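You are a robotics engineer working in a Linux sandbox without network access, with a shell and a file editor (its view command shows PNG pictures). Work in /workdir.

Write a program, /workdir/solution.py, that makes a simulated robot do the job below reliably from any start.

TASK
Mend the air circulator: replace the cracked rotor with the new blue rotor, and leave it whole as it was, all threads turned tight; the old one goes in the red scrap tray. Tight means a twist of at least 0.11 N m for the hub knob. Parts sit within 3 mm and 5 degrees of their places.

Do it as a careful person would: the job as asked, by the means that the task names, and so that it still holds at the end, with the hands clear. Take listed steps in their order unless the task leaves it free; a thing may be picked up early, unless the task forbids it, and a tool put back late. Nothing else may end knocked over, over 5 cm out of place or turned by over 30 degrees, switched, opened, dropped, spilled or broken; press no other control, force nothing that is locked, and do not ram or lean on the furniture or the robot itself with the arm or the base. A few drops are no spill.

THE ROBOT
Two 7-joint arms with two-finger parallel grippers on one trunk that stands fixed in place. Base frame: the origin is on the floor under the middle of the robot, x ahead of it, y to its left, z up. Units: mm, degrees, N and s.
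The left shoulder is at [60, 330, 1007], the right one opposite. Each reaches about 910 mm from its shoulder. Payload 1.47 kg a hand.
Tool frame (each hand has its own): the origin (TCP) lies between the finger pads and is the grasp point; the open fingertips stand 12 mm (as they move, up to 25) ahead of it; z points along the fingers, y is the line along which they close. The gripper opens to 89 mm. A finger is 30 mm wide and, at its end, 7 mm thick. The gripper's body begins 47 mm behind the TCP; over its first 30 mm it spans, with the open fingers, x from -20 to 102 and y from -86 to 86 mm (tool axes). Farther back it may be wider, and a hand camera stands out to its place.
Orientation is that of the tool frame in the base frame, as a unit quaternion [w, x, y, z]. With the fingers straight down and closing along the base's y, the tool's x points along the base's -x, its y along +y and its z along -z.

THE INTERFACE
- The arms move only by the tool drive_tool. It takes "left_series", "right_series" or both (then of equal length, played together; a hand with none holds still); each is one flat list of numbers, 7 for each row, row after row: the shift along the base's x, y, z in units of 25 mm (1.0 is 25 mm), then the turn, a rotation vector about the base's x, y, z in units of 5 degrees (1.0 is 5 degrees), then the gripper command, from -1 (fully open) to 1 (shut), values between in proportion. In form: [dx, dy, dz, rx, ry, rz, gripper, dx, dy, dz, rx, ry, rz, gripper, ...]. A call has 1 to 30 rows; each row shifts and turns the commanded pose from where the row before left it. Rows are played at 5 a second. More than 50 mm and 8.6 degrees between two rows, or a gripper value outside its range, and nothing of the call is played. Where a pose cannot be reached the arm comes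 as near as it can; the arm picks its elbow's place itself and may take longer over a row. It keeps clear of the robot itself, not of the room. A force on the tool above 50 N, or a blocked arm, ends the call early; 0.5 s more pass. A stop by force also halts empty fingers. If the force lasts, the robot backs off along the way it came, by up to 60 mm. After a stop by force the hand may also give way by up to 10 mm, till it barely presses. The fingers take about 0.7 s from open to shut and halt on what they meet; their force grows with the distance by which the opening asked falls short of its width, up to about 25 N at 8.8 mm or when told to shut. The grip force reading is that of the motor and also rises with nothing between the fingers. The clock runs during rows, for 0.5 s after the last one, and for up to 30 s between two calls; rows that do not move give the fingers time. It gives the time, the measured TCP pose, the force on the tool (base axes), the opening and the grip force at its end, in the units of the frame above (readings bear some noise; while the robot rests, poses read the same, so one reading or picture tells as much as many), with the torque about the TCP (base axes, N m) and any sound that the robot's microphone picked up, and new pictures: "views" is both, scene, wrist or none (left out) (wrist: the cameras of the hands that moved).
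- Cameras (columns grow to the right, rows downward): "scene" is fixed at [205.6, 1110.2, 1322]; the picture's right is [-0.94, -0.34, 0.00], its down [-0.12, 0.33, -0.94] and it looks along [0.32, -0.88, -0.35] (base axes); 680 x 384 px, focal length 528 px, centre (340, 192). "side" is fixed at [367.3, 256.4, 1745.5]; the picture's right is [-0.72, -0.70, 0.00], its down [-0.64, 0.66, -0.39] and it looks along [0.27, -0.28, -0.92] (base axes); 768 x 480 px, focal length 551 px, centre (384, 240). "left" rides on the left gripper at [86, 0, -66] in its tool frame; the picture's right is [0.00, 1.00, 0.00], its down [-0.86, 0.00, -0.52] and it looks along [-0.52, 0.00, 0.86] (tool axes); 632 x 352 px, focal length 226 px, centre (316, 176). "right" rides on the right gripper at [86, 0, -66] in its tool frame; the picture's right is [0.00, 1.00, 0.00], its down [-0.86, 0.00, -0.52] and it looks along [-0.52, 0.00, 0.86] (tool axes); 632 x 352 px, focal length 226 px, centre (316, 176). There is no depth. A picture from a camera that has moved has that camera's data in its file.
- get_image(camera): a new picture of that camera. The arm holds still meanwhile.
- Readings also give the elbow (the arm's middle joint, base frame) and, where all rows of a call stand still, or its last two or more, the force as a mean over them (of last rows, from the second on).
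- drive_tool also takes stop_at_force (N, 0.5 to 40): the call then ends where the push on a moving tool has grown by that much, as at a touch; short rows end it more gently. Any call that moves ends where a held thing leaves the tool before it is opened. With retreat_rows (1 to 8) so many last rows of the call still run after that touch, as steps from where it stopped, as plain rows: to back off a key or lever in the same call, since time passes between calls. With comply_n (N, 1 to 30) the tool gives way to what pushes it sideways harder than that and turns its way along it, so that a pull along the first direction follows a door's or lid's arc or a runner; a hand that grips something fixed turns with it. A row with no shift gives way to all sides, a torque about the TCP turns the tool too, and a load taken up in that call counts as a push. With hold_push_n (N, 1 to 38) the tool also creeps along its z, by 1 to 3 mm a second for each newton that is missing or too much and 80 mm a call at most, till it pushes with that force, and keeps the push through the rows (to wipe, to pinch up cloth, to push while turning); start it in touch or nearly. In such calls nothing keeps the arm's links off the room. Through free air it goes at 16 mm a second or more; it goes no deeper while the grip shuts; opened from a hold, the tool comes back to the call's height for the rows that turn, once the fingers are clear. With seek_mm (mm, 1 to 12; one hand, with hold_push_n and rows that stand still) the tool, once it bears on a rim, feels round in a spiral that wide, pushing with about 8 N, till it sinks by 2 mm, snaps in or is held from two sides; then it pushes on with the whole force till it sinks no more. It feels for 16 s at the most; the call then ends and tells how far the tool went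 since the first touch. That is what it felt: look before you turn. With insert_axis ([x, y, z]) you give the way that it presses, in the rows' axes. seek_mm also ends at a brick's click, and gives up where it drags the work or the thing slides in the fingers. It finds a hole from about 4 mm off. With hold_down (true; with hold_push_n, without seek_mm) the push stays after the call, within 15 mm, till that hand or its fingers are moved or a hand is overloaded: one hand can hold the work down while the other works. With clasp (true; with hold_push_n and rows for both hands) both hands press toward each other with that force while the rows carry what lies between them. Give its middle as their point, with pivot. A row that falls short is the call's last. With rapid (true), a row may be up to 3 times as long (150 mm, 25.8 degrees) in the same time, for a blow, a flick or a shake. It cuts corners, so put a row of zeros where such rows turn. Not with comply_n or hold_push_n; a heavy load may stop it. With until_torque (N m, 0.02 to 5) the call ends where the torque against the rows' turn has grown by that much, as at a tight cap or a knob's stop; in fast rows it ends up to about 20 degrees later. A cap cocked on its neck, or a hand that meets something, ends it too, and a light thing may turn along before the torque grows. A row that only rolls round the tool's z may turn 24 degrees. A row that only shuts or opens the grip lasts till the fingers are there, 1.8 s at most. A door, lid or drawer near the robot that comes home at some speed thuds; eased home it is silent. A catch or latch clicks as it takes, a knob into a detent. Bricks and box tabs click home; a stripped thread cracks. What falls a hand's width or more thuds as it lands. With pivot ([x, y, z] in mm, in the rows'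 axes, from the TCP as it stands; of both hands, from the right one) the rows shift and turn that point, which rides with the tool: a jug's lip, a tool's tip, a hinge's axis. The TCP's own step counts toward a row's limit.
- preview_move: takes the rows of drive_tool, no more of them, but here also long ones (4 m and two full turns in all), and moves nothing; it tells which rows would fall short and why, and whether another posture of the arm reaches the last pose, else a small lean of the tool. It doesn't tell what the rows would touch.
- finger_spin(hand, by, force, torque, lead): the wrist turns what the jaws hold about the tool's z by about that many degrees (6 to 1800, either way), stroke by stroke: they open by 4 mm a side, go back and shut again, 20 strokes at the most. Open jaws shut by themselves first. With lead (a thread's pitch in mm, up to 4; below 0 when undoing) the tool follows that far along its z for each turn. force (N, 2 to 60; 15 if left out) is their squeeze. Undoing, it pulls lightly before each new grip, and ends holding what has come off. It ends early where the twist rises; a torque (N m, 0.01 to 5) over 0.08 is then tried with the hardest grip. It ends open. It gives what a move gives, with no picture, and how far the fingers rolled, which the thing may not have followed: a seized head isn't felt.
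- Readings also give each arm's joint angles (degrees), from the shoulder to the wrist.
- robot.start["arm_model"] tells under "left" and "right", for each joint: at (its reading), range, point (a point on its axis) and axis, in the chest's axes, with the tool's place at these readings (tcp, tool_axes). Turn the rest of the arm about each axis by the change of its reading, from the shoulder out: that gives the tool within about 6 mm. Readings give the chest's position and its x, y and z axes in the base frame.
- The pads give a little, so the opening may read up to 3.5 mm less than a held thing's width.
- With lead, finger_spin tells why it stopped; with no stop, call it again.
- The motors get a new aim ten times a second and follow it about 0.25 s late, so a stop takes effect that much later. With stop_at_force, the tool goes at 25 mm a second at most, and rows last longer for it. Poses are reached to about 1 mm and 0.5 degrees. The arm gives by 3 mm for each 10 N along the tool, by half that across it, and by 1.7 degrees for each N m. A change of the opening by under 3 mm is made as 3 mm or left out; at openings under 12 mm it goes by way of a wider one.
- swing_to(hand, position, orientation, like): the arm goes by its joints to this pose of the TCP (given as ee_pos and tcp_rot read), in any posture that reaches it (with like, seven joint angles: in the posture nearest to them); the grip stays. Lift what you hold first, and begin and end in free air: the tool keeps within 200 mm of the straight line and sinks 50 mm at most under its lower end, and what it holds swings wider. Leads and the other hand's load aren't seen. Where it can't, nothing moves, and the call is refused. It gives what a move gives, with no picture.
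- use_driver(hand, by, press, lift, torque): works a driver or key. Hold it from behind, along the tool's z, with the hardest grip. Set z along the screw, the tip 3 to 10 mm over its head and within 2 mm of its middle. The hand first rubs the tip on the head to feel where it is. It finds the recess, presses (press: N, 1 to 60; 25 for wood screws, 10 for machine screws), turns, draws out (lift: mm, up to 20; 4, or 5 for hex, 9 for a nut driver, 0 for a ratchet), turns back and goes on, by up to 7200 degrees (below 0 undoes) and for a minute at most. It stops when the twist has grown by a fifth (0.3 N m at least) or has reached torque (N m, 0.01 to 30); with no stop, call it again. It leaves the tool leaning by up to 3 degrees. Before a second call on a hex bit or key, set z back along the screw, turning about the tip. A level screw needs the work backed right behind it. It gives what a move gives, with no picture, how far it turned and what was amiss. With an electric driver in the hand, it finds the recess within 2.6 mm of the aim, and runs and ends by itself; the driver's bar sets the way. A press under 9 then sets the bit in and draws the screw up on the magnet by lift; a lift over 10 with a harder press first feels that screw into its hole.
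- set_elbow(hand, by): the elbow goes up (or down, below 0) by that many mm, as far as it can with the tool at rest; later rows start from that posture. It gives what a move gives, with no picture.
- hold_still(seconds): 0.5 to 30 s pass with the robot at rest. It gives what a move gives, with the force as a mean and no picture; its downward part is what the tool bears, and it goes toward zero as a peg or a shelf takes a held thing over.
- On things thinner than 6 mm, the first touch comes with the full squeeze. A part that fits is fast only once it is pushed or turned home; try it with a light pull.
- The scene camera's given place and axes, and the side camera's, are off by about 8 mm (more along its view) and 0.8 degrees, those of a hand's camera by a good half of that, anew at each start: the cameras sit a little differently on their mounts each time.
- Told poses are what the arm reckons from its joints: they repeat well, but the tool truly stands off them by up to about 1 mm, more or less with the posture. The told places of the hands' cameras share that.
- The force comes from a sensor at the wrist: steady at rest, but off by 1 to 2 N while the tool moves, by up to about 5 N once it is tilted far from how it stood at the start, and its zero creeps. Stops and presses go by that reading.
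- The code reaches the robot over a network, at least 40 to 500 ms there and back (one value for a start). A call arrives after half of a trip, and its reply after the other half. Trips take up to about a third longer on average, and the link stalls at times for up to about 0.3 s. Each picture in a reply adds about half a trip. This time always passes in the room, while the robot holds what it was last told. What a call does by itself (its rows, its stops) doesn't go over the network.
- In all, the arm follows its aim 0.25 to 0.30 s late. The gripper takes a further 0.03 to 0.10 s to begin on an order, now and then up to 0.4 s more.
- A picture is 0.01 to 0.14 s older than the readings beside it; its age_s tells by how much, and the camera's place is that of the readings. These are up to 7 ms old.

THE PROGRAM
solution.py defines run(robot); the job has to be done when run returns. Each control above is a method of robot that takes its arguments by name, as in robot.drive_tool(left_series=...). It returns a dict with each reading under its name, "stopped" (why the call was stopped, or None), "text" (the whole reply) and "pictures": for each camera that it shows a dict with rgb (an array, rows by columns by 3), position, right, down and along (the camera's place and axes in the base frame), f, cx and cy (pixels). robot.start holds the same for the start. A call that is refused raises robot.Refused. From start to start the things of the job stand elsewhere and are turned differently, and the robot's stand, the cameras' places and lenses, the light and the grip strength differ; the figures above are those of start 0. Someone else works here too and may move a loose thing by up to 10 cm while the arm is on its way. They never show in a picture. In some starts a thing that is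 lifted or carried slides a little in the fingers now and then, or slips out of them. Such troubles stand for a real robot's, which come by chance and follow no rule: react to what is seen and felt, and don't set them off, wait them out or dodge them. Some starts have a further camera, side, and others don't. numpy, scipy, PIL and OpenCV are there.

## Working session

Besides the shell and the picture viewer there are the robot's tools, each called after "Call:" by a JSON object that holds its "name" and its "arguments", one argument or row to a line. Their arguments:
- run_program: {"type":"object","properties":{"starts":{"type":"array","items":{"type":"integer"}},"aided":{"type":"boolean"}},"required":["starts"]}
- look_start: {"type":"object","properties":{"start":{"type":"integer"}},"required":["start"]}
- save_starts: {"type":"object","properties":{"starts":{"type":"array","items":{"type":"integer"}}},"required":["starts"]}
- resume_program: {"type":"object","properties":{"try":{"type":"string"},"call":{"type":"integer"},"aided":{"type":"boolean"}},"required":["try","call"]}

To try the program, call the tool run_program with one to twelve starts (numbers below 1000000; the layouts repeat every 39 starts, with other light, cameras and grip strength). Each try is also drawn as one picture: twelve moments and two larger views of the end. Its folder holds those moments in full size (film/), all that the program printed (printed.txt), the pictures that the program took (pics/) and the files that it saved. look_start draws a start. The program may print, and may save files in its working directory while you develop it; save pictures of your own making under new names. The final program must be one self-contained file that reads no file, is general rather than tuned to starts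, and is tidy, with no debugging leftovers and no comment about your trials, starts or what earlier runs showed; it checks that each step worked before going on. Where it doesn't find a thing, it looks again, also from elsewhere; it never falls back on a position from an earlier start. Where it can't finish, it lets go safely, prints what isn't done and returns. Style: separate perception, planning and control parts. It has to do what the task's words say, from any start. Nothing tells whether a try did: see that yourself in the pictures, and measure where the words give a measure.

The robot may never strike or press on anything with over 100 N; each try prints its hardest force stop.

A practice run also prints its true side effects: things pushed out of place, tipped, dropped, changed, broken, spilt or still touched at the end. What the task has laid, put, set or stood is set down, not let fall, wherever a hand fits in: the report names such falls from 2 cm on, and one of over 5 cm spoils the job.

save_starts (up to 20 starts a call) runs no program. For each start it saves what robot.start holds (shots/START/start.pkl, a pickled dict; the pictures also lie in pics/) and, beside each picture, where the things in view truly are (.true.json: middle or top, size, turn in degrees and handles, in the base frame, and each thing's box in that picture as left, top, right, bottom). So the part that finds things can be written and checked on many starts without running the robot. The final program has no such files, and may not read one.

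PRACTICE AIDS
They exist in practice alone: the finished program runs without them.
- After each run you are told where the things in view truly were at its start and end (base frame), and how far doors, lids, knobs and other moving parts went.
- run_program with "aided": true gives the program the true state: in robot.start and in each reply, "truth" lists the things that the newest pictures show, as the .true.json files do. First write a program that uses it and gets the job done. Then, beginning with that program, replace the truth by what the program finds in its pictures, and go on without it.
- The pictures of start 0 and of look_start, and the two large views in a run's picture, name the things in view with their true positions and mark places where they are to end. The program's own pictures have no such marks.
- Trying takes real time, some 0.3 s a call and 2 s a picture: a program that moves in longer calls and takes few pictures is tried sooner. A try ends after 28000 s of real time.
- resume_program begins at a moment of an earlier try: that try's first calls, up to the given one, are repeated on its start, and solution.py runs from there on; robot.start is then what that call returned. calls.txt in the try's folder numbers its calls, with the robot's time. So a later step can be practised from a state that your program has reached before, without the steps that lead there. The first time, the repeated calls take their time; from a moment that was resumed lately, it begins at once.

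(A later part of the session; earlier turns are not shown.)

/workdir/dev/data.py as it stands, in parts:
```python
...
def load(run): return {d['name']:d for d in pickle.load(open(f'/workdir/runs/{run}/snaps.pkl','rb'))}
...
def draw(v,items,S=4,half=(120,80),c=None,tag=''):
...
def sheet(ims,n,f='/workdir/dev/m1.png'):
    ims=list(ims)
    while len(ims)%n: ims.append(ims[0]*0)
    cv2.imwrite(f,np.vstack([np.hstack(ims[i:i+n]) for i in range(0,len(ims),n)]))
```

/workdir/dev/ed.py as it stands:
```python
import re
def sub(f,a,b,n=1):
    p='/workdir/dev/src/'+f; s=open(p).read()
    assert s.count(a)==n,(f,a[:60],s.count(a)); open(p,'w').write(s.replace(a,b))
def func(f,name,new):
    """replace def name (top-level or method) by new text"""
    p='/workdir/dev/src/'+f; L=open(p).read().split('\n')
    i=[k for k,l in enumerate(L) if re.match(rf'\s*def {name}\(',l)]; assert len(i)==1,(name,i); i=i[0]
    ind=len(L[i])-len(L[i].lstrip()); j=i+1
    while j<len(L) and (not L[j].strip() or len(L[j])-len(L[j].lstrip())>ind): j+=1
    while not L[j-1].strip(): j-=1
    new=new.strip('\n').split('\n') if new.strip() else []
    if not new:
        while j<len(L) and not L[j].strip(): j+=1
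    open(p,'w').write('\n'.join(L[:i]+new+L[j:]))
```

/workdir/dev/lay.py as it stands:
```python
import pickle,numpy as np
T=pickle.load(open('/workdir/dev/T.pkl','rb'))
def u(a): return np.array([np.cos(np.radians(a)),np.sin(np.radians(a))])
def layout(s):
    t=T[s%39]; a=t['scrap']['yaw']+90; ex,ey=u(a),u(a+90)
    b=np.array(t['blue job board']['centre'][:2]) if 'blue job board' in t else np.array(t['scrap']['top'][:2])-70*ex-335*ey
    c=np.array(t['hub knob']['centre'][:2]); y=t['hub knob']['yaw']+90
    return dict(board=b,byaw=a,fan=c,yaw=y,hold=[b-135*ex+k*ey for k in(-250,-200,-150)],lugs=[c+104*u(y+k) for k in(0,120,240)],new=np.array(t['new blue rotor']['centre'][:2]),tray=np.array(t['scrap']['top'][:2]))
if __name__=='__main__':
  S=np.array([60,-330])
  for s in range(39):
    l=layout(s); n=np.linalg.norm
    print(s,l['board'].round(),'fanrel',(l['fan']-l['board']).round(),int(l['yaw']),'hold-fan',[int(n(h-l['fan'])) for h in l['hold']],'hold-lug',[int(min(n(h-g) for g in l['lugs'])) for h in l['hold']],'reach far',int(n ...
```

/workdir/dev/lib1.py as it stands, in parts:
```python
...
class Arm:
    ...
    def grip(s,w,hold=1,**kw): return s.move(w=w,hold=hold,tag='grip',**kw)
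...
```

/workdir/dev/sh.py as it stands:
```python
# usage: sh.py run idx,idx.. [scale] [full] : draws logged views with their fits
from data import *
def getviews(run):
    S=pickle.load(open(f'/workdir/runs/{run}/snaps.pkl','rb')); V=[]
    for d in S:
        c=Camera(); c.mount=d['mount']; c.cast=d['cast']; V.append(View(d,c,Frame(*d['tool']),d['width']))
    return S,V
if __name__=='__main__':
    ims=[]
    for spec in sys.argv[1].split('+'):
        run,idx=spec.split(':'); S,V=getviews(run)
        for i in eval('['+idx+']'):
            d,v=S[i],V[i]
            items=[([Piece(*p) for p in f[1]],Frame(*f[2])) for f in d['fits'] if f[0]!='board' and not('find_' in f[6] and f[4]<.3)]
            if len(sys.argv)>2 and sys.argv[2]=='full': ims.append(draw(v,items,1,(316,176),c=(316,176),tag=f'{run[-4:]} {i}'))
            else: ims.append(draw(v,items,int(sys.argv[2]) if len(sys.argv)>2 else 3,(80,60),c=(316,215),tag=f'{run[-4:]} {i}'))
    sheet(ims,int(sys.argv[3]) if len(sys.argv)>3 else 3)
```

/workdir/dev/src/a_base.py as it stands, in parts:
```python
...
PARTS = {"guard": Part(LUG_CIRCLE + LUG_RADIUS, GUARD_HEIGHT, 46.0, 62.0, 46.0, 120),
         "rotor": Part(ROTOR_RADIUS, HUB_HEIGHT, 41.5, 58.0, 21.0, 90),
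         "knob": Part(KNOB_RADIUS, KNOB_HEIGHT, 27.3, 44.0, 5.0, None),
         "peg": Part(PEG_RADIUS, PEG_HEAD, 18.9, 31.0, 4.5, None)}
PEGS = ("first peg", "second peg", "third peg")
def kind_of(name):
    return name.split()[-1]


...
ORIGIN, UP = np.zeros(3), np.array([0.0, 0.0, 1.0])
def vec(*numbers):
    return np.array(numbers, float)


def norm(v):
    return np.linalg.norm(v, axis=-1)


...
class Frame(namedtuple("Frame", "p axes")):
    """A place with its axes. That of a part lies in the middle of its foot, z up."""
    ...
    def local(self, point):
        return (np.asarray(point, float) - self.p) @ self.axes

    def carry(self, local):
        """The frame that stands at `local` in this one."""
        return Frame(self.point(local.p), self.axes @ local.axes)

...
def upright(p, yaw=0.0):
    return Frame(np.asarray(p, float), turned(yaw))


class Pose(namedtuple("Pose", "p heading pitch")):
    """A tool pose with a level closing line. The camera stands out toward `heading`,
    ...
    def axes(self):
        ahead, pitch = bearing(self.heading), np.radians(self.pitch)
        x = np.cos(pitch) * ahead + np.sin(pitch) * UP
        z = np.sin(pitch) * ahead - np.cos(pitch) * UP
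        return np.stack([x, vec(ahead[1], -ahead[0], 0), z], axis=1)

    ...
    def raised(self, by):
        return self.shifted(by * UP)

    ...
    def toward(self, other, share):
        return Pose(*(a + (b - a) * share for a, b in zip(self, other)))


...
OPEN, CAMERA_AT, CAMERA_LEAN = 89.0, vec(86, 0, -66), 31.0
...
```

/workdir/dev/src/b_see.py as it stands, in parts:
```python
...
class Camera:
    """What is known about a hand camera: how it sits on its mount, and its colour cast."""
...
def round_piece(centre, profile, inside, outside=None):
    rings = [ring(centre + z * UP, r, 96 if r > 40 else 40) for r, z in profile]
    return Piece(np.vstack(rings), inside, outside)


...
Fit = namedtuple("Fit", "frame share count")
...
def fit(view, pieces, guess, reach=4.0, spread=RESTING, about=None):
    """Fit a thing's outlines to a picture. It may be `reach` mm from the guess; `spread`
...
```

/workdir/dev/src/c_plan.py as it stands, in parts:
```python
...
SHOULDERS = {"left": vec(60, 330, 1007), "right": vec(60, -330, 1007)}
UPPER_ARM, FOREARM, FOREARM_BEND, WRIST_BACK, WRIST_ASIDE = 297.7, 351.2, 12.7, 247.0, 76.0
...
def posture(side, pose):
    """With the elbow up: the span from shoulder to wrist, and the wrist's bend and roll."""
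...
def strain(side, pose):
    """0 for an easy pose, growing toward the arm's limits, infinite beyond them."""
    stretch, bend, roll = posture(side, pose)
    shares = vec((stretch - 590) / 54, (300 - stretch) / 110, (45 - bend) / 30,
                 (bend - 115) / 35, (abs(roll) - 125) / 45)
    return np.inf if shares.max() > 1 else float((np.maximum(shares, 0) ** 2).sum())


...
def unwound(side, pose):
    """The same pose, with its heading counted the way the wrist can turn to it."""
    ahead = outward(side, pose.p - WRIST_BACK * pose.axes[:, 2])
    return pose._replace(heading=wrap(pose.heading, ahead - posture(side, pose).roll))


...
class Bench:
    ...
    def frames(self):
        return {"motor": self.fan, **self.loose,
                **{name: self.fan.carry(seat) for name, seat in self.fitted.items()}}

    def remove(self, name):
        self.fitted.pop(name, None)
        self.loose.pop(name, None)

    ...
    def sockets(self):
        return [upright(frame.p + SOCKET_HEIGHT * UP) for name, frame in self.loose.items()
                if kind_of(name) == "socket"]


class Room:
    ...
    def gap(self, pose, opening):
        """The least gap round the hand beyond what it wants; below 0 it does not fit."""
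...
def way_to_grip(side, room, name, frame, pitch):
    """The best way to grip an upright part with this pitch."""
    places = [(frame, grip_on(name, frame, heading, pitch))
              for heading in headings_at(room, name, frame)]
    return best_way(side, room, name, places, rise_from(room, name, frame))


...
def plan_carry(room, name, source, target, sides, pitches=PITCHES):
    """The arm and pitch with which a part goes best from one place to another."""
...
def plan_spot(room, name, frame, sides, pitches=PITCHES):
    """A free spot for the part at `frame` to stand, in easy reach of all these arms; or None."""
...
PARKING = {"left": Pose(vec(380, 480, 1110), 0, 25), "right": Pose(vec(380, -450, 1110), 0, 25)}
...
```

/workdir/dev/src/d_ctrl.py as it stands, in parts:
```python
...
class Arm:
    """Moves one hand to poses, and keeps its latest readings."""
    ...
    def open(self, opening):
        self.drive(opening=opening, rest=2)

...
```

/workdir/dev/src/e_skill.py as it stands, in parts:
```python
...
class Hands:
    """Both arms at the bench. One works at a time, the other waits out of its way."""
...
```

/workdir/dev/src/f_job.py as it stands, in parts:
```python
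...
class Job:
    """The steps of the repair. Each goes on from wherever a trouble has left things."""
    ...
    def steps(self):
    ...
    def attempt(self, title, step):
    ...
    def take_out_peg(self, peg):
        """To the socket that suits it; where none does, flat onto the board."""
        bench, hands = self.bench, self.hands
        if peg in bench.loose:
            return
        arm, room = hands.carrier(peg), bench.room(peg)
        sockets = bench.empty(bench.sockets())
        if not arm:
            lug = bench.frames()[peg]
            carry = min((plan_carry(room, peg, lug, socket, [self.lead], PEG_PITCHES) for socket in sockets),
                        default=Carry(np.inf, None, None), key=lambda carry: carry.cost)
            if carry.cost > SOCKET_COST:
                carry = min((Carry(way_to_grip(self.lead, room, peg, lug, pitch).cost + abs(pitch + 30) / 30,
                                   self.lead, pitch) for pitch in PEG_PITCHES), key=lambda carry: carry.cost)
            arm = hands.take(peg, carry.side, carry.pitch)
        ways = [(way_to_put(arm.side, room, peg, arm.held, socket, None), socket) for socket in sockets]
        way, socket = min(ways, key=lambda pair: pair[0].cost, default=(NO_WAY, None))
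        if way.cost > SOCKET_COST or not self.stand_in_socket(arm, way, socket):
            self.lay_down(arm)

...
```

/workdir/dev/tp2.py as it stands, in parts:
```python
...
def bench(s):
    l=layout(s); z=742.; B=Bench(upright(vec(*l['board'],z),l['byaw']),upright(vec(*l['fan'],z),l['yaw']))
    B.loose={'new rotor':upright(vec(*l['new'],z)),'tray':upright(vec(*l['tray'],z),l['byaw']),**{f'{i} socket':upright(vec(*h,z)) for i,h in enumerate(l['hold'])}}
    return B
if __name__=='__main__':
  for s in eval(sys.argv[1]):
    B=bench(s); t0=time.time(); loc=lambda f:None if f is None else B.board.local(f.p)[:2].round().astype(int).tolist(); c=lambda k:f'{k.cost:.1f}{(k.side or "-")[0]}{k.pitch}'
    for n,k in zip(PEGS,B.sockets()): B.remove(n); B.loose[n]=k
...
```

```bash
cd /workdir/dev; cat > t11.py <<'E'
from data import *
import re,collections
D=[x for s in (0,7,8) for x in pickle.load(open(f'/workdir/runs/026_start{s}/prev.pkl','rb'))]
print(len(D)); C=collections.Counter(); R=[]
for side,p,t in D:
    p=Pose(*p); k=re.sub(r'[-\d.]+','#',t)[:170]; C[k]+=1
for k,n in C.most_common(9): print(n,repr(k))
E
python t11.py
```

```text
1080
1008 'every row is in reach'
21 'right hand would fall short: row #, # (row #: the arm is stretched; short by # mm and # degrees; another posture of the arm reaches the last pose)'
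17 'right hand would fall short: row # (row #: the arm is stretched; short by # mm and # degrees; another posture of the arm reaches the last pose)'
8 'right hand would fall short: row # (row #: the arm would meet the other arm; short by # mm and # degrees; no clear posture reaches the last pose from here; it does with t'
7 'left hand would fall short: row # (row #: the arm is stretched; short by # mm and # degrees; another posture of the arm reaches the last pose)'
7 'right hand would fall short: row # (row #: the arm would meet the other arm; short by # mm and # degrees; another posture of the arm reaches the last pose)'
4 'right hand would fall short: row #, # (row #: the arm would meet the other arm; short by # mm and # degrees; another posture of the arm reaches the last pose)'
4 'left hand would fall short: row # (row #: the arm would meet the other arm; short by # mm and # degrees; no clear posture reaches the last pose from here; it does with th'
3 'right hand would fall short: row #, # (row #: the arm would meet the other arm; short by # mm and # degrees; no clear posture reaches the last pose from here; it does wit'
```

```bash
cd /workdir/dev; cat >> t11.py <<'E'
print()
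rows=[]
for side,p,t in D:
    p=Pose(*p); sg=1 if side=='right' else -1; hub=p.p-WRIST_BACK*p.axes[:,2]; po=posture(side,p)
    k='ok' if 'every' in t else 'other' if 'other arm' in t else 'str' if 'stretched' in t else 'x'
    rows.append((k,p.p[0],sg*p.p[1],p.p[2],hub[0],sg*hub[1],hub[2],p.pitch,sg*p.heading,*po,strain(side,p),re.findall(r'short: (row [\d, ]+)',t),re.findall(r'short by (\d+)',t)))
for kk in ('other','str','x'):
  for r in [r for r in rows if r[0]==kk][:16]: print(r[0],np.array(r[1:12]).round().astype(int).tolist(),round(r[12],1),r[13],r[14])
A=np.array([r[1:13] for r in rows]); K=np.array([r[0] for r in rows])
for lo in range(100,400,40):
    m=(A[:,4]>lo)&(A[:,4]<=lo+40); print('hub y',lo,[(int(((K=='other')&m&(A[:,3]>a)&(A[:,3]<=b)).sum()),int((m&(A[:,3]>a)&(A[:,3]<=b)).sum())) for a,b in((0,200),(200,300),(300,400),(400,700))])
E
python t11.py | tail -44
```

```text
4 'right hand would fall short: row #, # (row #: the arm would meet the other arm; short by # mm and # degrees; another posture of the arm reaches the last pose)'
4 'left hand would fall short: row # (row #: the arm would meet the other arm; short by # mm and # degrees; no clear posture reaches the last pose from here; it does with th'
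3 'right hand would fall short: row #, # (row #: the arm would meet the other arm; short by # mm and # degrees; no clear posture reaches the last pose from here; it does wit'

other [200, 242, 770, 200, 242, 1017, 0, 243, 513, 44, -167] 0.9 ['row 2, 3 '] ['25']
other [250, 178, 770, 70, 294, 894, 60, -33, 572, 88, 143] 0.2 ['row 3 '] ['81']
other [206, 164, 970, 206, 164, 1217, 0, 151, 486, 65, -77] 0.0 ['row 2, 3 '] ['4']
other [210, 183, 880, 210, 183, 1127, 0, 170, 473, 53, -96] 0.0 ['row 2, 3 '] ['11']
other [217, 302, 970, 138, 333, 1202, 20, -21, 625, 87, 106] 0.4 ['row 3 '] ['3']
other [250, 281, 880, 112, 190, 1064, -42, 213, 476, 31, -82] 0.2 ['row 3 '] ['92']
other [236, 161, 970, 26, 121, 1094, 60, 11, 411, 63, -123] 0.0 ['row 3 '] ['3']
other [226, 297, 970, 23, 229, 1094, 60, 19, 511, 59, -114] 0.0 ['row 3 '] ['53']
other [213, 271, 970, 185, 205, 1206, -17, 247, 508, 46, -169] 0.9 ['row 3 '] ['29']
other [247, 206, 880, 247, 206, 1127, 0, 172, 506, 56, -101] 0.0 ['row 3 '] ['83']
other [226, 242, 970, 197, 321, 1202, 20, -70, 631, 102, 148] 0.8 ['row 3 '] ['17']
other [221, 241, 970, 209, 179, 1209, 15, 79, 492, 47, -6] 0.0 ['row 3 '] ['30']
other [219, 261, 770, 219, 261, 1017, 0, 80, 536, 47, -5] 0.0 ['row 2, 3 '] ['9']
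other [202, 213, 880, 17, 107, 1004, 60, 30, 406, 48, 135] 0.0 ['row 3 '] ['19']
other [222, 56, 770, 136, 197, 954, -42, 121, 473, 74, -24] 0.0 ['row 3 '] ['55']
other [265, 235, 880, 265, 235, 1127, 0, 181, 539, 59, -111] 0.0 ['row 3 '] ['60']
str [306, 323, 770, 306, 323, 1017, 0, 96, 622, 63, -27] 0.3 ['row 2 '] ['23']
str [266, 324, 970, 358, 242, 1184, -30, -42, 596, 68, 95] 0.0 ['row 2 '] ['9']
str [464, 241, 880, 417, 171, 1112, 20, 57, 549, 36, -3] 0.1 ['row 2 '] ['26']
str [468, 262, 770, 468, 262, 1017, 0, -48, 643, 71, 103] 1.0 ['row 2, 3 '] ['50']
str [498, 247, 770, 464, 194, 1009, 15, 57, 588, 38, -6] 0.1 ['row 2, 3 '] ['55']
str [510, 292, 880, 320, 194, 1004, 60, 27, 558, 26, 112] 0.4 ['row 2, 3 '] ['83']
str [483, 288, 970, 448, 211, 1202, 20, 66, 618, 57, -13] 0.3 ['row 2, 3 '] ['84']
str [446, 299, 770, 453, 227, 1006, -17, -84, 609, 45, 131] 0.1 ['row 2, 3 '] ['70']
str [527, 246, 970, 409, 208, 1184, -30, 198, 592, 48, -130] 0.0 ['row 2, 3 '] ['73']
str [380, 275, 970, 425, 160, 1184, -30, -69, 564, 54, 108] 0.0 ['row 2 '] ['5']
str [554, 211, 770, 490, 244, 1006, -17, 153, 641, 67, -94] 0.9 ['row 2, 3 '] ['62']
str [472, 244, 770, 475, 172, 1006, -17, -88, 579, 39, 127] 0.0 ['row 2 '] ['33']
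str [544, 196, 880, 514, 117, 1112, 20, 69, 571, 42, 31] 0.0 ['row 2 '] ['41']
str [437, 263, 970, 284, 198, 1154, -42, 203, 530, 35, 106] 0.1 ['row 2 '] ['26']
str [527, 214, 770, 527, 214, 1017, 0, 151, 641, 70, -102] 0.9 ['row 2, 3 '] ['44']
str [514, 190, 970, 395, 221, 1184, -30, 165, 596, 66, -97] 0.0 ['row 2 '] ['13']
hub y 100 [(2, 5), (0, 17), (0, 21), (0, 34)]
hub y 140 [(0, 3), (2, 18), (0, 19), (0, 28)]
hub y 180 [(5, 7), (6, 25), (0, 19), (0, 20)]
hub y 220 [(1, 2), (4, 11), (0, 20), (0, 11)]
hub y 260 [(1, 4), (2, 8), (0, 12), (0, 1)]
hub y 300 [(2, 2), (1, 8), (0, 4), (0, 0)]
hub y 340 [(0, 0), (0, 1), (0, 0), (0, 0)]
hub y 380 [(0, 0), (0, 0), (0, 0), (0, 0)]
```

```bash
cd /workdir/dev; cat >> t11.py <<'E'
d=np.minimum(np.hypot(A[:,0]-60,A[:,1]-330),np.hypot(A[:,3]-60,A[:,4]-330))
print([(lo,int(((K=='other')&(d>lo)&(d<=lo+20)).sum()),int(((d>lo)&(d<=lo+20)).sum())) for lo in range(160,340,20)])
E
python t11.py | tail -1
cat > mock.py <<'E'
# kinematic stand-in for the robot, to try the planner on every layout
from data import *
import data,builtins
from tp2 import bench
G=data.__dict__
class V:
    def __init__(s,tool): s.tool=tool
    def cover(s,p): pass
G['fit']=lambda view,pieces,guess,*a,**k: Fit(guess,1,100)
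ST={}
class FR:
    class Refused(Exception): pass
    start=None
def setup(s,B=None):
    log=[]; 
    def init(self,robot,side):
        self.side=side; self.camera=Camera(); self.camera.calibrated=True; self.load=self.held=self.way=None; self.opening=self._w=OPEN; self.aim=PARKING[side].frame; self.pose=unwound(side,PARKING[side]); self.reply={'text':'heard: snap'}
    Arm.__init__=init; Arm.frame=property(lambda s:s.aim); Arm.width=property(lambda s:s._w); Arm.look=lambda s:V(s.frame)
    def drive(self,poses=(),opening=None,rest=0,pace=35.,**o):
        if opening is not None:
            self.opening=opening; self._w=opening if opening else PARTS[kind_of(ST['name'])].width
        f=sys._getframe(1); c=f.f_code.co_name
        if c=='lower' and f.f_back.f_code.co_name!='lift': poses=[poses[-1].raised(6)]
        if c=='insert': poses=[poses[-1].raised(3)]
        for p in poses:
            p=unwound(self.side,p)
            room=J.bench.room()
            for sh in np.linspace(0,1,6)[1:] if norm(p.p-self.pose.p)>60 else [1]:
                q=self.pose.toward(p,sh); e=strain(self.side,q)
                if e==np.inf: log.append(f'!reach[{self.side[0]} {f.f_back.f_code.co_name} {q.p.round()} {q.heading:.0f} {q.pitch:.0f} {np.round(posture(self.side,q))}]'); break
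                if c=='move' and f.f_back.f_code.co_name=='travel' and room.gap(q,self._w)<-1: log.append(f'!gap[{f.f_back.f_back.f_code.co_name} {room.gap(q,self._w):.0f}]'); break
            self.pose=p; self.aim=p.frame
        return c in('lower','insert')
    Arm.drive=drive
    Arm.spin=lambda s,by,**o:'come off rose to the torque'
    def grasp(self,arm,name,way):
        ST['name']=name
        if way.grip: log.append(f'{name.split()[0][:3]}:{arm.side[0]}{way.grip.pitch:.0f}/{way.cost:.1f}')
        return _g(self,arm,name,way)
    Hands.grasp=grasp
    def arrive(self,arm,way):
        if way.grip: log.append('>'+{'stand_in_socket':'S','lay_down':'BED','line_up':'F'}.get(sys._getframe(1).f_code.co_name,str(J.bench.board.local(way.grip.p)[:2].round().astype(int)).replace(' ',',').replace(',,',',').replace('[,','['))+f'{way.cost:.1f}')
        return _a(self,arm,way)
    Hands.arrive=arrive
    def search(self,name): self.bench.astray.remove(name)
    Hands.search=search
    def survey(self): self.bench=B or bench(s); return 'right'
    Hands.survey=survey
    J=Job(FR); return J,log
_g,_a=Hands.grasp,Hands.arrive
def go(s,B=None,hook=None):
    t=time.time(); J,log=setup(s,B); G['print']=lambda *a:log.append('!!'+a[0]); G['TRIES']=2; ok=True
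    for title,step in J.steps():
        if hook: hook(J,title)
        if not J.attempt(title,step): ok=False; break
    return ok,f'{s} '+' '.join(log)+f' {time.time()-t:.0f}s'
if __name__=='__main__':
    from multiprocessing import Pool
    for ok,t in Pool(8).imap(go,eval(sys.argv[1])):
        if len(sys.argv)<3 or not ok or '!' in t or 'BED' in t: builtins.print(t)
E
nproc; python - <<'E'
from ed import *
func('c_plan.py','strain','''
def strain(side, pose):
    """0 for an easy pose, growing toward the arm's limits, infinite beyond them."""
    stretch, bend, roll = posture(side, pose)
    ends = np.array([pose.p, pose.p - WRIST_BACK * pose.axes[:, 2]])
    to_other = norm((ends - SHOULDERS[side] * [1, -1, 1])[:, :2]).min()
    shares = vec((stretch - 590) / 54, (300 - stretch) / 110, (45 - bend) / 30,
                 (bend - 115) / 35, (abs(roll) - 125) / 45, (300 - to_other) / 55)
    return np.inf if shares.max() > 1 else float((np.maximum(shares, 0) ** 2).sum())
''')
E
OMP_NUM_THREADS=1 OPENBLAS_NUM_THREADS=1 python mock.py '[0,6,7,8]'
```

```text
[(160, 4, 15), (180, 4, 12), (200, 4, 28), (220, 4, 22), (240, 0, 21), (260, 0, 32), (280, 0, 26), (300, 0, 29), (320, 0, 22)]
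2multiprocessing.pool.RemoteTraceback: 
"""
Traceback (most recent call last):
  File "/workdir/dev/mock.py", line 55, in go
    if not J.attempt(title,step): ok=False; break
           ~~~~~~~~~^^^^^^^^^^^^
  File "<string>", line 1561, in attempt
  File "<string>", line 1625, in take_out_peg
  File "<string>", line 1442, in take
  File "/workdir/dev/mock.py", line 39, in grasp
    return _g(self,arm,name,way)
  File "<string>", line 1408, in grasp
  File "<string>", line 1314, in see
TypeError: fan_pieces() takes 0 positional arguments but 1 was given
"""

The above exception was the direct cause of the following exception:

Traceback (most recent call last):
  File "/workdir/dev/mock.py", line 59, in <module>
    for ok,t in Pool(8).imap(go,eval(sys.argv[1])):
                ~~~~~~~~~~~~^^^^^^^^^^^^^^^^^^^^^^
TypeError: fan_pieces() takes 0 positional arguments but 1 was given
```

```bash
cd /workdir/dev; sed -i '/^def fan_pieces/d' data.py; sed -i 's/Pool(8)/Pool(2)/' mock.py; export OMP_NUM_THREADS=1 OPENBLAS_NUM_THREADS=1; python mock.py 'range(39)' 2>&1 | cut -c1-420
```

```text
0 thi:r-10/0.0 >S0.0 sec:r-10/0.1 >S0.0 fir:r20/0.0 >S0.1 gua:r0/0.1 >[-14,-335]0.1 kno:r0/0.0 >[0,63]0.2 old:r0/0.0 >[-115,,16]0.0 new:r0/0.0 >F0.0 kno:r0/0.2 >F0.0 gua:r0/0.1 >F0.1 fir:r20/0.1 >F0.0 sec:r-10/0.0 >F0.1 thi:r-10/0.0 >F0.0 old:l8/0.1 >[67,335]0.0 5s
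1 thi:r-24/0.1 >S0.1 sec:r-42/0.2 >S0.3 fir:r-17/0.5 >BED0.4 gua:r8/0.0 >[68,-364]0.0 kno:r0/0.0 >[-92,-317]0.2 old:r0/0.0 >[-115,,0]0.0 new:r0/0.0 >F0.0 kno:r0/0.2 >F0.0 gua:r8/0.0 >F0.0 fir:r60/0.2 !!press home the first peg: the right hand cannot get the first peg to its place !!press home the first peg: the right hand cannot get the first peg to its place 5s
2 thi:r0/0.1 >S0.1 sec:r-10/0.0 >S0.1 fir:r-17/0.6 >BED0.5 gua:r0/0.0 >[,0,-335]0.1 kno:r0/0.0 >[-92,-238]0.3 old:r15/0.1 >[41,76]1.0 new:r15/0.1 >F0.1 kno:r0/0.3 >F0.0 gua:r0/0.1 >F0.0 fir:r60/0.2 !!press home the first peg: the right hand cannot get the first peg to its place !!press home the first peg: the right hand cannot get the first peg to its place 6s
3 thi:r0/0.1 >S0.1 sec:r-10/0.1 >S0.2 fir:r15/0.0 >BED0.3 gua:r8/0.1 >[12,-302]0.0 kno:r0/0.0 >[-23,79]0.7 old:r15/0.1 >[-119,328]0.5 new:r8/0.0 >F0.0 kno:r0/0.6 >F0.0 gua:r8/0.0 >F0.1 fir:r60/0.3 !!press home the first peg: the right hand cannot get the first peg to its place !!press home the first peg: the right hand cannot get the first peg to its place 6s
4 thi:r-10/0.1 >S0.0 sec:r-10/0.0 >S0.1 fir:r-17/0.4 >BED0.6 gua:r0/0.0 >[28,-319]0.0 kno:r0/0.0 >[92,-158]0.4 old:r15/0.1 >[64,92]0.1 new:r0/0.1 >F0.0 kno:r0/0.4 >F0.0 gua:r0/0.0 >F0.0 fir:r60/0.3 !!press home the first peg: the right hand cannot get the first peg to its place !!press home the first peg: the right hand cannot get the first peg to its place 5s
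5 thi:r0/0.0 >S0.1 sec:r0/0.1 >S0.2 fir:r-17/0.4 >S0.5 gua:r8/0.0 >[26,-306]0.1 kno:r0/0.0 >[-115,,79]0.1 old:r15/0.1 >[18,124]0.1 new:r8/0.0 >F0.0 kno:r0/0.1 >F0.0 gua:r8/0.1 >F0.0 fir:r-17/0.5 >F0.4 sec:r0/0.2 >F0.1 thi:r0/0.1 >F0.0 old:l15/0.1 >[64,333]0.1 6s
6 thi:r-10/0.1 >S0.1 sec:r-24/0.2 >S0.1 fir:r-24/0.4 >S1.1 gua:r0/0.0 >[-14,-335]0.1 kno:r0/0.0 >[115,-190]0.1 old:r0/0.0 >[92,95]0.0 new:r0/0.0 >F0.0 kno:r0/0.1 >F0.0 gua:r0/0.1 >F0.0 fir:r-24/1.1 >F0.4 sec:r-24/0.1 >F0.2 thi:r-10/0.1 >F0.1 old:l0/0.0 >[68,336]0.1 7s
7 thi:r-17/0.3 >BED0.7 sec:r-42/0.0 >S0.4 fir:r-42/0.0 >S0.6 gua:r0/0.0 >[71,-365]0.2 kno:r0/0.0 >[-92,-16]0.5 old:r0/0.0 >[115,,0]0.0 new:r0/0.4 >F0.0 kno:r0/0.5 >F0.0 gua:r0/0.2 >F0.0 fir:r-42/0.6 >F0.0 sec:r-42/0.4 >F0.0 thi:r60/0.5 !!press home the third peg: the right hand cannot get the third peg to its place !!press home the third peg: the right hand cannot get the third peg to its place 7s
8 thi:r0/0.0 >S0.0 sec:r20/1.0 >S0.1 fir:r-17/2.5 >S0.0 gua:r15/0.0 >[10,-293]0.1 kno:r0/1.0 >[-69,-190]0.1 !!take off the old rotor: there is no room for the old rotor !!take off the old rotor: there is no room for the old rotor 4s
9 thi:r-10/0.0 >S0.0 sec:r-17/0.1 >S0.1 fir:r-17/0.4 >BED0.7 gua:r0/0.0 >[71,-274]0.1 kno:r0/0.0 >[-92,-301]0.2 old:r8/0.0 >[43,93]0.2 new:r0/0.0 >F0.0 kno:r0/0.2 >F0.0 gua:r0/0.1 >F0.0 fir:r60/0.4 !!press home the first peg: the right hand cannot get the first peg to its place !!press home the first peg: the right hand cannot get the first peg to its place 5s
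10 thi:r-10/0.1 >S0.3 sec:r-17/0.1 >S0.3 fir:r10/0.0 >BED0.4 gua:r8/0.1 >[57,-368]0.7 kno:r0/0.0 >[46,-32]0.2 old:r0/0.0 >[-69,32]0.0 new:r8/0.0 >F0.1 kno:r0/0.2 >F0.0 gua:r8/0.0 >F0.1 fir:r60/0.4 !!press home the first peg: the right hand cannot get the first peg to its place !!press home the first peg: the right hand cannot get the first peg to its place 6s
11 thi:r-10/0.0 >S0.0 sec:r-10/0.1 >S0.0 fir:r-10/0.3 >S0.3 gua:r0/0.0 >[43,-259]0.1 kno:r0/0.0 >[69,-111]0.4 old:r8/0.0 >[-3,141]0.1 new:r8/0.0 >F0.0 kno:r0/0.4 >F0.0 gua:r0/0.1 >F0.0 fir:r-10/0.3 >F0.3 sec:r-10/0.0 >F0.1 thi:r-10/0.0 >F0.0 old:l8/0.1 >[68,334]0.0 6s
12 thi:r-10/0.0 >S0.0 sec:r-10/0.0 >S0.3 fir:r-30/0.8 >S0.7 gua:r0/0.0 >[14,-319]0.0 kno:r0/0.0 >[-92,63]0.9 old:r15/0.1 >[66,74]0.1 new:r0/0.0 >F0.0 kno:r0/0.9 >F0.0 gua:r0/0.0 >F0.0 fir:r-30/0.7 >F0.8 sec:r-10/0.3 >F0.0 thi:r-10/0.0 >F0.0 old:l0/0.2 >[69,335]0.0 8s
13 thi:r-42/0.1 >S0.3 sec:r-42/0.1 >S0.4 fir:r0/0.2 >BED0.7 gua:r0/0.1 >[71,-365]0.1 kno:r0/0.0 >[46,-63]0.1 old:r0/0.0 >[-69,,0]0.0 new:r8/0.0 >F0.1 kno:r0/0.1 >F0.0 gua:r0/0.1 >F0.1 fir:r60/0.4 !!press home the first peg: the right hand cannot get the first peg to its place !!press home the first peg: the right hand cannot get the first peg to its place 8s
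14 thi:r-10/0.0 >S0.0 sec:r0/0.1 >S0.3 fir:r20/0.1 >S0.7 gua:r0/0.0 >[14,-304]0.1 kno:r0/0.0 >[115,-174]0.0 old:r8/0.0 >[-2,124]0.0 new:r8/0.0 >F0.0 kno:r0/0.0 >F0.0 gua:r0/0.1 >F0.0 fir:r20/0.7 >F0.1 sec:r0/0.3 >F0.1 thi:r-10/0.0 >F0.0 old:l0/0.0 >[72,335]0.0 7s
15 thi:r-42/0.1 >S0.5 sec:r-42/0.1 >S1.1 !reach[r travel [ 561. -225.  966.] 6 -42 [650. 136.   6.]] fir:r10/0.0 >BED0.3 gua:r15/0.1 >[51,-368]0.1 kno:r0/0.0 >[0,-48]0.4 old:r0/0.0 >[-115,,0]0.0 new:r15/0.1 >F0.1 kno:r0/0.4 >F0.0 gua:r15/0.1 >F0.1 fir:r60/0.3 !!press home the first peg: the right hand cannot get the first peg to its place !!press home the first peg: the right hand cannot get the first peg to its plac
16 thi:r-10/0.1 >S0.0 sec:r-10/0.1 >S0.0 fir:r15/0.0 >S0.5 gua:r0/0.1 >[71,-304]0.0 kno:r0/0.0 >[-115,,48]0.0 old:r15/0.1 >[64,92]0.3 new:r8/0.0 >F0.1 kno:r0/0.0 >F0.0 gua:r0/0.0 >F0.1 fir:r15/0.5 >F0.0 sec:r-10/0.0 >F0.1 thi:r-10/0.0 >F0.1 old:l0/0.0 >[70,335]0.0 6s
17 thi:r0/0.0 >S0.1 sec:r15/0.1 >S0.1 fir:r-17/0.4 >S0.6 gua:r8/0.0 >[11,-305]0.0 kno:r0/0.0 >[-92,-222]0.4 !!take off the old rotor: there is no room for the old rotor !!take off the old rotor: there is no room for the old rotor 4s
18 thi:r-17/0.1 >S0.1 sec:r-42/0.3 >S0.1 fir:r-24/0.0 >BED0.5 gua:r0/0.0 >[-28,-350]0.1 kno:r0/0.0 >[-92,32]0.9 old:r0/0.0 >[23,95]0.0 new:r0/0.0 >F0.0 kno:r0/0.9 >F0.0 gua:r0/0.1 >F0.0 fir:r60/0.3 >F0.5 sec:r-42/0.1 >F0.3 thi:r-17/0.1 >F0.1 old:l0/0.0 >[69,335]0.1 7s
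19 thi:r-10/0.0 >S0.0 sec:r-10/0.1 >S0.0 fir:r-10/0.3 >S0.4 gua:r0/0.0 >[14,-259]0.1 kno:r0/0.0 >[69,-111]0.3 old:r15/0.1 >[63,93]0.5 new:r8/0.0 >F0.0 kno:r0/0.3 >F0.0 gua:r0/0.1 >F0.0 fir:r-10/0.4 >F0.3 sec:r-10/0.0 >F0.1 thi:r-10/0.0 >F0.0 old:l15/0.1 >[65,341]0.1 6s
20 thi:r-36/0.1 >S0.1 sec:r-42/0.0 >S0.1 fir:r-17/0.0 >S1.7 gua:r0/0.1 >[71,-365]0.4 kno:r0/0.0 >[-92,,0]0.2 old:r0/0.0 >[46,32]0.0 new:r0/0.0 >F0.0 kno:r0/0.2 >F0.0 gua:r0/0.3 >F0.1 fir:r-17/1.7 >F0.0 sec:r-42/0.1 >F0.0 thi:r-36/0.1 >F0.1 old:l0/0.0 >[70,335]0.1 7s
21 thi:r0/0.0 >S0.1 sec:r0/0.2 >S0.1 fir:r20/0.5 >S0.1 gua:r8/0.1 >[12,-307]0.1 kno:r0/0.2 >[-115,,48]0.1 old:r15/0.0 >[18,124]0.2 new:r8/0.1 >F0.0 kno:r0/0.1 >F0.3 gua:r8/0.1 >F0.5 fir:r20/0.1 >F0.5 sec:r0/0.1 >F0.2 thi:r0/0.1 >F0.0 old:l15/0.1 >[66,339]0.1 8s
22 thi:r0/0.1 >S0.1 sec:r0/0.1 >S0.1 fir:r20/0.5 >S0.2 gua:r8/0.2 >[12,-348]0.0 kno:r0/0.2 >[-69,-238]0.2 old:r8/0.0 >[-72,77]0.0 new:r15/0.1 >F0.1 kno:r0/0.2 >F0.3 gua:r8/0.0 >F0.2 fir:r20/0.2 >F0.5 sec:r0/0.1 >F0.1 thi:r0/0.1 >F0.1 old:l15/0.1 >[65,338]0.1 7s
23 thi:r-10/0.0 >S0.1 sec:r-24/0.0 >S0.1 fir:r-36/0.0 >S0.9 gua:r0/0.0 >[-14,-335]0.1 kno:r0/0.0 >[-115,,48]0.2 old:r0/0.0 >[115,48]0.0 new:r0/0.0 >F0.0 kno:r0/0.2 >F0.0 gua:r0/0.1 >F0.0 fir:r-36/0.9 >F0.0 sec:r-24/0.1 >F0.0 thi:r-10/0.1 >F0.0 old:l0/0.2 >[70,335]0.1 7s
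24 thi:r-10/0.0 >S0.0 sec:r-17/0.3 >S0.2 fir:r-17/0.4 >BED0.6 gua:r0/0.0 >[14,-335]0.0 kno:r0/0.0 >[-115,-301]0.2 old:r0/0.0 >[-115,,79]0.0 new:r15/0.1 >F0.1 kno:r0/0.2 >F0.0 gua:r0/0.0 >F0.0 fir:r60/0.4 !!press home the first peg: the right hand cannot get the first peg to its place !!press home the first peg: the right hand cannot get the first peg to its place 6s
25 thi:r-10/0.0 >S0.0 sec:r-17/0.1 >S0.2 fir:r-17/0.5 >BED0.6 gua:r0/0.0 >[,0,-319]0.1 kno:r0/0.0 >[92,-190]0.0 old:r8/0.0 >[20,93]0.0 new:r0/0.0 >F0.0 kno:r0/0.0 >F0.0 gua:r0/0.1 >F0.0 fir:r60/0.3 !!press home the first peg: the right hand cannot get the first peg to its place !!press home the first peg: the right hand cannot get the first peg to its place 6s
26 thi:r-10/0.0 >S0.0 sec:r-17/0.1 >S0.1 fir:r-17/0.4 >BED0.6 gua:r0/0.0 >[14,-335]0.0 kno:r0/0.0 >[92,-206]0.5 old:r8/0.0 >[43,62]0.1 new:r0/0.0 >F0.0 kno:r0/0.5 >F0.0 gua:r0/0.0 >F0.0 fir:r60/0.3 !!press home the first peg: the right hand cannot get the first peg to its place !!press home the first peg: the right hand cannot get the first peg to its place 5s
27 thi:r0/0.0 >S0.2 sec:r-10/0.1 >S0.1 fir:r0/0.0 >BED0.6 gua:r8/0.0 >[69,-261]0.1 kno:r0/0.0 >[-69,-317]0.1 old:r8/0.0 >[43,62]0.1 new:r0/0.0 >F0.0 kno:r0/0.1 >F0.0 gua:r8/0.1 >F0.0 fir:r60/0.4 !!press home the first peg: the right hand cannot get the first peg to its place !!press home the first peg: the right hand cannot get the first peg to its place 6s
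28 thi:r-10/0.0 >S0.0 sec:r-17/0.1 >S0.2 fir:r-17/0.4 >BED0.6 gua:r0/0.0 >[14,-335]0.0 kno:r0/0.0 >[92,-206]0.3 old:r8/0.0 >[43,62]0.1 new:r0/0.1 >F0.0 kno:r0/0.3 >F0.0 gua:r0/0.0 >F0.0 fir:r60/0.4 !!press home the first peg: the right hand cannot get the first peg to its place !!press home the first peg: the right hand cannot get the first peg to its place 5s
29 thi:r0/0.0 >S0.1 sec:r-10/0.1 >S0.3 fir:r-17/0.5 >BED0.6 gua:r0/0.0 >[-28,-350]0.1 kno:r0/0.0 >[-115,,63]0.0 old:r15/0.1 >[-119,328]0.6 new:r8/0.0 >F0.0 kno:r0/0.0 >F0.0 gua:r0/0.1 >F0.0 fir:r60/0.3 !!press home the first peg: the right hand cannot get the first peg to its place !!press home the first peg: the right hand cannot get the first peg to its place 6s
30 thi:r0/0.0 >S0.2 sec:r0/0.1 >S0.3 fir:r20/0.1 >S0.6 gua:r0/0.0 >[-28,-350]0.1 kno:r0/0.0 >[69,-253]0.1 old:r0/0.0 >[-115,,48]0.0 new:r0/0.1 >F0.0 kno:r0/0.1 >F0.0 gua:r0/0.1 >F0.0 fir:r20/0.6 >F0.1 sec:r0/0.3 >F0.1 thi:r0/0.2 >F0.0 old:l8/0.1 >[67,336]0.0 6s
31 thi:r0/0.1 >S0.1 sec:r0/0.1 >S0.1 fir:r20/0.2 >BED0.4 gua:r8/0.1 >[12,-317]0.3 kno:r0/0.1 >[-92,48]1.0 !!take off the old rotor: there is no room for the old rotor !!take off the old rotor: there is no room for the old rotor 4s
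32 thi:r0/0.0 >S0.1 sec:r0/0.1 >S0.1 fir:r-17/0.8 >S0.4 !reach[r travel [ 678. -193.  968.] 59 -17 [647. 105. -44.]] gua:r8/0.0 >[12,-292]0.1 kno:r0/0.0 >[-92,-222]0.1 old:r15/0.1 >[-119,328]0.6 new:r8/0.0 >F0.0 kno:r0/0.1 >F0.0 gua:r8/0.1 >F0.1 fir:r-17/0.4 >F0.8 !reach[r travel [ 678. -193.  968.] 59 -17 [647. 105. -44.]] sec:r0/0.1 >F0.1 thi:r0/0.1 >F0.0 old:l15/0.1 >[65,338]0.1 5s
33 thi:r0/0.0 >S0.1 sec:r0/0.3 >S0.1 fir:r20/0.4 >S0.5 gua:r8/0.0 >[-2,-352]0.1 kno:r0/0.1 >[-92,-253]0.4 old:r0/0.2 >[-115,,63]0.0 new:r8/0.1 >F0.0 kno:r0/0.4 >F0.2 gua:r8/0.1 >F0.0 fir:r20/0.5 >F0.4 sec:r0/0.1 >F0.3 thi:r0/0.1 >F0.0 old:l15/0.1 >[65,338]0.1 7s
34 thi:r0/0.1 >S0.4 sec:r-42/0.1 >S0.1 fir:r0/0.0 >BED0.7 gua:r0/0.1 >[57,-335]0.1 kno:r0/0.0 >[92,-190]0.0 old:r0/0.0 >[23,48]0.0 new:r0/0.0 >F0.0 kno:r0/0.0 >F0.0 gua:r0/0.0 >F0.1 fir:r60/0.5 !!press home the first peg: the right hand cannot get the first peg to its place !!press home the first peg: the right hand cannot get the first peg to its place 6s
35 thi:r-10/0.0 >S0.0 sec:r-10/0.1 >S0.0 fir:r20/0.1 >S0.1 gua:r0/0.1 >[43,-304]0.1 kno:r0/0.0 >[-69,-222]0.2 old:r0/0.0 >[-115,,63]0.0 new:r8/0.0 >F0.0 kno:r0/0.2 >F0.0 gua:r0/0.1 >F0.1 fir:r20/0.1 >F0.1 sec:r-10/0.0 >F0.1 thi:r-10/0.0 >F0.0 old:l0/0.1 >[70,335]0.1 6s
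36 thi:r-30/0.2 >S0.3 sec:r-42/0.1 >S0.6 fir:r-17/0.6 >BED0.7 gua:r8/0.0 >[68,-366]0.0 kno:r0/0.0 >[69,-95]0.6 old:r0/0.0 >[-23,16]0.0 new:r0/0.1 >F0.0 kno:r0/0.6 >F0.0 gua:r8/0.0 >F0.0 fir:r60/0.4 !!press home the first peg: the right hand cannot get the first peg to its place !!press home the first peg: the right hand cannot get the first peg to its place 6s
37 thi:r-10/0.1 >S0.0 sec:r0/0.1 >S0.3 fir:r0/0.2 >BED0.7 gua:r0/0.1 >[43,-335]0.0 kno:r0/0.0 >[115,-206]0.0 old:r0/0.0 >[-46,95]0.0 new:r8/0.1 >F0.0 kno:r0/0.0 >F0.0 gua:r0/0.0 >F0.1 !!press home the first peg: the right hand cannot get at the first peg !!press home the first peg: the right hand cannot get at the first peg 5s
38 thi:r0/0.1 >S0.1 sec:r0/0.1 >S0.1 fir:r20/0.1 >S0.1 gua:r8/0.1 >[-1,-277]0.3 kno:r0/0.0 >[-115,-364]0.0 old:r15/0.1 >[-119,328]0.4 new:r8/0.0 >F0.0 kno:r0/0.0 >F0.0 gua:r8/0.2 >F0.1 fir:r20/0.1 >F0.1 sec:r0/0.1 >F0.1 thi:r0/0.1 >F0.1 old:l15/0.1 >[64,337]0.1 5s
```

```bash
cd /workdir/dev; cat > t12.py <<'E'
from data import *
from tp2 import bench
P=(0,-10,10,-17,15,20,-24,-30,-36,-42,-48,-54)
def go(s):
    B=bench(s); so=B.sockets(); out=f'{s:2}'
    L=np.array([[way_to_grip('right',B.room(n),n,B.frames()[n],p).cost for p in P] for n in PEGS])
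    for full in (1,0):
        S=np.array([[way_to_grip('right',B.room(None,[('peg',o) for o in so if o is not k and full]),'first peg',k,p).cost for p in P] for k in so])
        C=L[:,None]+S[None]+np.abs(P)/60; M=C.min(2)
        pm=min(itertools.permutations(range(3)),key=lambda q:sum(min(M[i,j],9) for i,j in enumerate(q)))
        out+='  | '+' '.join(f'{j}:{P[C[i,j].argmin()]:3}/{M[i,j]:.1f}' for i,j in enumerate(pm))
        if max(M[i,j] for i,j in enumerate(pm))<1.5: return ''
    return out+f' best sock {S.min(1).round(1)} dist {[int(norm((k.p-B.fan.p)[:2])) for k in so]}\n'
from multiprocessing import Pool
print(''.join(Pool(2).map(go,range(39))))
E
export OMP_NUM_THREADS=1 OPENBLAS_NUM_THREADS=1; python t12.py
```

```text
 7  | 0:-42/1.3 2:-42/1.1 1:  0/inf  | 0:-42/1.3 2:-42/1.1 1:  0/inf best sock [0.6 inf 0.4] dist [147, 122, 114]
 8  | 0: 20/2.3 2: 20/1.5 1:  0/0.1  | 0: 20/2.3 2: 20/1.5 1:  0/0.1 best sock [0. 0. 0.] dist [246, 205, 168]
12  | 0:-10/0.2 2:-30/1.9 1:-10/0.4  | 0:-10/0.2 2:-30/1.9 1:-10/0.4 best sock [0.  0.  0.3] dist [190, 149, 114]
13  | 1:  0/inf 0:-42/1.1 2:-42/1.1  | 1:  0/inf 0:-42/1.1 2:-42/1.1 best sock [0.3 0.5 0.4] dist [114, 102, 113]
15  | 1:  0/inf 0:-42/1.8 2:-42/1.3  | 1:  0/inf 0:-42/1.8 2:-42/1.3 best sock [1.1 inf 0.5] dist [97, 80, 91]
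18  | 0:-17/0.4 2:  0/inf 1:-42/0.8  | 0:-17/0.4 2:  0/inf 1:-42/0.8 best sock [0.  0.1 inf] dist [167, 129, 102]
23  | 2:-36/1.5 1:-24/0.6 0:-10/0.2  | 2:-36/1.5 1:-24/0.6 0:-10/0.2 best sock [0.  0.  0.9] dist [187, 147, 116]
24  | 2:  0/inf 0:  0/0.2 1:-17/0.7  | 2:  0/inf 0:  0/0.2 1:-17/0.7 best sock [0.  0.  0.8] dist [172, 132, 101]
26  | 0:  0/0.2 2:-42/1.5 1:-17/0.7  | 0:  0/0.2 2:-42/1.5 1:-17/0.7 best sock [0.  0.  0.6] dist [172, 131, 98]
28  | 0:  0/0.2 2:-42/2.0 1:-17/0.7  | 0:  0/0.2 2:-42/1.9 1:-17/0.7 best sock [0.  0.  0.5] dist [174, 134, 102]
29  | 1:-17/1.2 0:  0/0.2 2:-42/1.6  | 1:-17/1.2 0:  0/0.2 2:-42/1.6 best sock [0.  0.  0.3] dist [184, 149, 125]
34  | 0: 20/0.9 1:-42/0.9 2:-42/1.9  | 0: 20/0.9 1:-42/0.9 2:-42/1.9 best sock [0.  0.1 1.1] dist [156, 118, 92]
36  | 0:  0/inf 2:-30/0.9 1:-42/1.4  | 0:  0/inf 2:-30/0.9 1:-42/1.4 best sock [0.8 0.6 0.3] dist [105, 95, 109]
```

```bash
cd /workdir/dev; cat > t13.py <<'E'
from data import *
from tp2 import bench
def go(s):
    B=bench(s); loc=lambda f:None if f is None else B.board.local(f.p)[:2].round().astype(int).tolist(); c=lambda k:f'{k.cost:.1f}{(k.side or "-")[0]}{k.pitch}'
    for n,k in zip(PEGS,B.sockets()): B.remove(n); B.loose[n]=k
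    tray=B.loose['tray'].carry(upright(4*UP)); seat=B.frames()['old rotor']; B2=bench(s); B2.fitted={}
    d=plan_carry(B2.room(),'old rotor',seat,tray,['left','right'],(0,8,15,20))
    if d.cost<.8: return f'{s}:{c(d)} '
    B.fitted={}; room=B.room()
    return f'\n{s} fan {B.fan.p[:2].round()} {loc(B.fan)} new {loc(B.loose["new rotor"])} direct {c(d)} spot {loc(plan_spot(room,"old rotor",B.fan,["left","right"]))} {loc(plan_spot(room,"old rotor",B.fan,["right"]))}\n'
from multiprocessing import Pool
print(''.join(Pool(2).map(go,range(39))).replace('\n\n','\n'))
E
export OMP_NUM_THREADS=1 OPENBLAS_NUM_THREADS=1; python t13.py
```

```text
0 fan [ 671. -178.] [34, -107] new [-134, 185] direct 1.4l20 spot [-115, 16] [23, -317]
1 fan [ 618. -266.] [-20, -174] new [-81, 170] direct inf-None spot [-115, 0] [-92, -364]
2:0.7l20 
3 fan [ 644. -184.] [-56, -74] new [-82, 172] direct 1.0l20 spot [-115, 332] [0, -269]
4:0.4l15 
5 fan [ 650. -180.] [-33, -66] new [-118, 214] direct 1.0l20 spot [23, 127] [0, -269]
6:0.1l0 7:0.2l0 8:0.4l20 9:0.4l15 
10 fan [ 643. -260.] [-4, -179] new [-139, 252] direct inf-None spot [-46, 32] [23, -380]
11:0.2l8 12:0.1l0 
13 fan [ 599. -236.] [-33, -199] new [-131, 220] direct 1.0l20 spot [-69, 0] [-69, 0]
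14:0.2l8 
15 fan [ 643. -254.] [-55, -195] new [-82, 172] direct inf-None spot [-115, 0] [0, -380]
16:0.1l0 17:0.6l20 18:0.1l0 19:0.1l0 20:0.3l8 
21 fan [ 698. -154.] [10, -54] new [-135, 183] direct 1.6l20 spot [23, 127] [23, -253]
22 fan [ 700. -155.] [13, -100] new [-131, 244] direct inf-None spot [-69, 79] [23, -333]
23:0.1l0 24:0.2l8 25:0.2l8 26:0.5l20 27:0.4l15 28:0.5l15 
29 fan [ 666. -207.] [-17, -108] new [-80, 170] direct inf-None spot [-115, 333] [-23, -317]
30 fan [ 655. -217.] [5, -107] new [-121, 238] direct inf-None spot [-115, 48] [0, -317]
31 fan [ 683. -146.] [-17, -86] new [-82, 172] direct 1.1l20 spot None [-23, -317]
32:0.8l20 
33 fan [ 706. -209.] [11, -107] new [-131, 252] direct inf-None spot [-115, 63] [0, -317]
34:0.4l15 35:0.5l20 
36 fan [ 598. -220.] [-40, -205] new [-129, 169] direct 0.8l20 spot [-23, 16] [69, -380]
37:0.4l15 
38 fan [ 681. -162.] [-15, -43] new [-82, 171] direct 1.3l20 spot [-115, 332] [23, -253]
```

```bash
cd /workdir/dev; grep -h CAL ../runs/025_start*/log.txt | cut -c1-200; cat > t14.py <<'E'
from sh import *
items=[]
for run in ('025_start39','025_start45','025_start47'):
    S,V=getviews(run)
    for d,v in zip(S,V):
        for f in d['fits']:
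            if f[0]=='knob': items.append((v,Frame(*f[2]),f[6],run[-2:]+' '+d['name'].split()[0]))
print(len(items))
def pcs(q): return [round_piece(ORIGIN,[(q[0],q[1]),(q[2],q[3])],'teal')]
best=[]
for r0 in (13.0,13.4,13.8):
  for r1 in (12,12.5,13,13.5):
    for h in (20,21,22):
        q=(r0,0,r1,h); best.append((np.mean([fit(v,pcs(q),fr,2).share for v,fr,c,t in items if 'held' not in c]),q))
best.sort(reverse=True); print([(round(a,2),q) for a,q in best[:6]])
q=best[0][1]
sheet([draw(v,[(pcs(q),fit(v,pcs(q),fr,2).frame)],4,(45,45),tag=t) for v,fr,c,t in items[:8]],4)
E
python t14.py
```

```text
  35.3 CAL [-4.25, 4.48, 1.77, -0.21, 0.49, 0.15] [[670.7, -176.8, 742.2], [499.3, -266.6, 742.1]] [0.67, 0.58, 0.52, 0.59, 0.54, 0.43, 0.43, 0.95, 0.9, 0.95, 0.94, 0.92, 1.0, 0.9]
 813.0 CAL [0.41, 0.28, 5.7, 0.24, 0.22, 0.47] [[532.0, -48.7, 742.3]] [0.81, 0.77, 0.77, 0.78, 0.78]
  33.7 CAL [0.75, 0.18, -7.3, -0.29, 0.1, 0.32] [[484.3, -156.3, 741.7], [362.8, -258.5, 741.4]] [0.57, 0.56, 0.46, 0.5, 0.47, 0.33, 0.35, 0.8, 0.78, 0.9, 0.8, 0.67, 0.79, 0.94]
  34.6 CAL [-1.67, 4.7, -6.5, -0.01, -0.22, -0.36] [[358.8, -192.2, 742.5], [243.6, -235.1, 742.0]] [0.54, 0.53, 0.5, 0.5, 0.5, 0.3, 0.31, 0.56, 0.36, 0.55, 0.52, 0.58, 0.6, 0.19]
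  35.7 CAL [1.24, 2.9, 0.15, -0.34, 0.42, -0.21] [[692.4, -48.3, 742.4], [565.1, -208.5, 742.8]] [0.72, 0.62, 0.6, 0.64, 0.65, 0.53, 0.54, 0.84, 0.91, 0.9, 0.97, 0.78, 0.79, 0.96]
9
[(np.float64(0.66), (13.4, 0, 13.5, 20)), (np.float64(0.65), (13.0, 0, 13, 20)), (np.float64(0.65), (13.0, 0, 13, 21)), (np.float64(0.65), (13.0, 0, 13.5, 20)), (np.float64(0.64), (13.0, 0, 12.5, 21)), (np.float64(0.63), (13.4, 0, 13, 20))]
```

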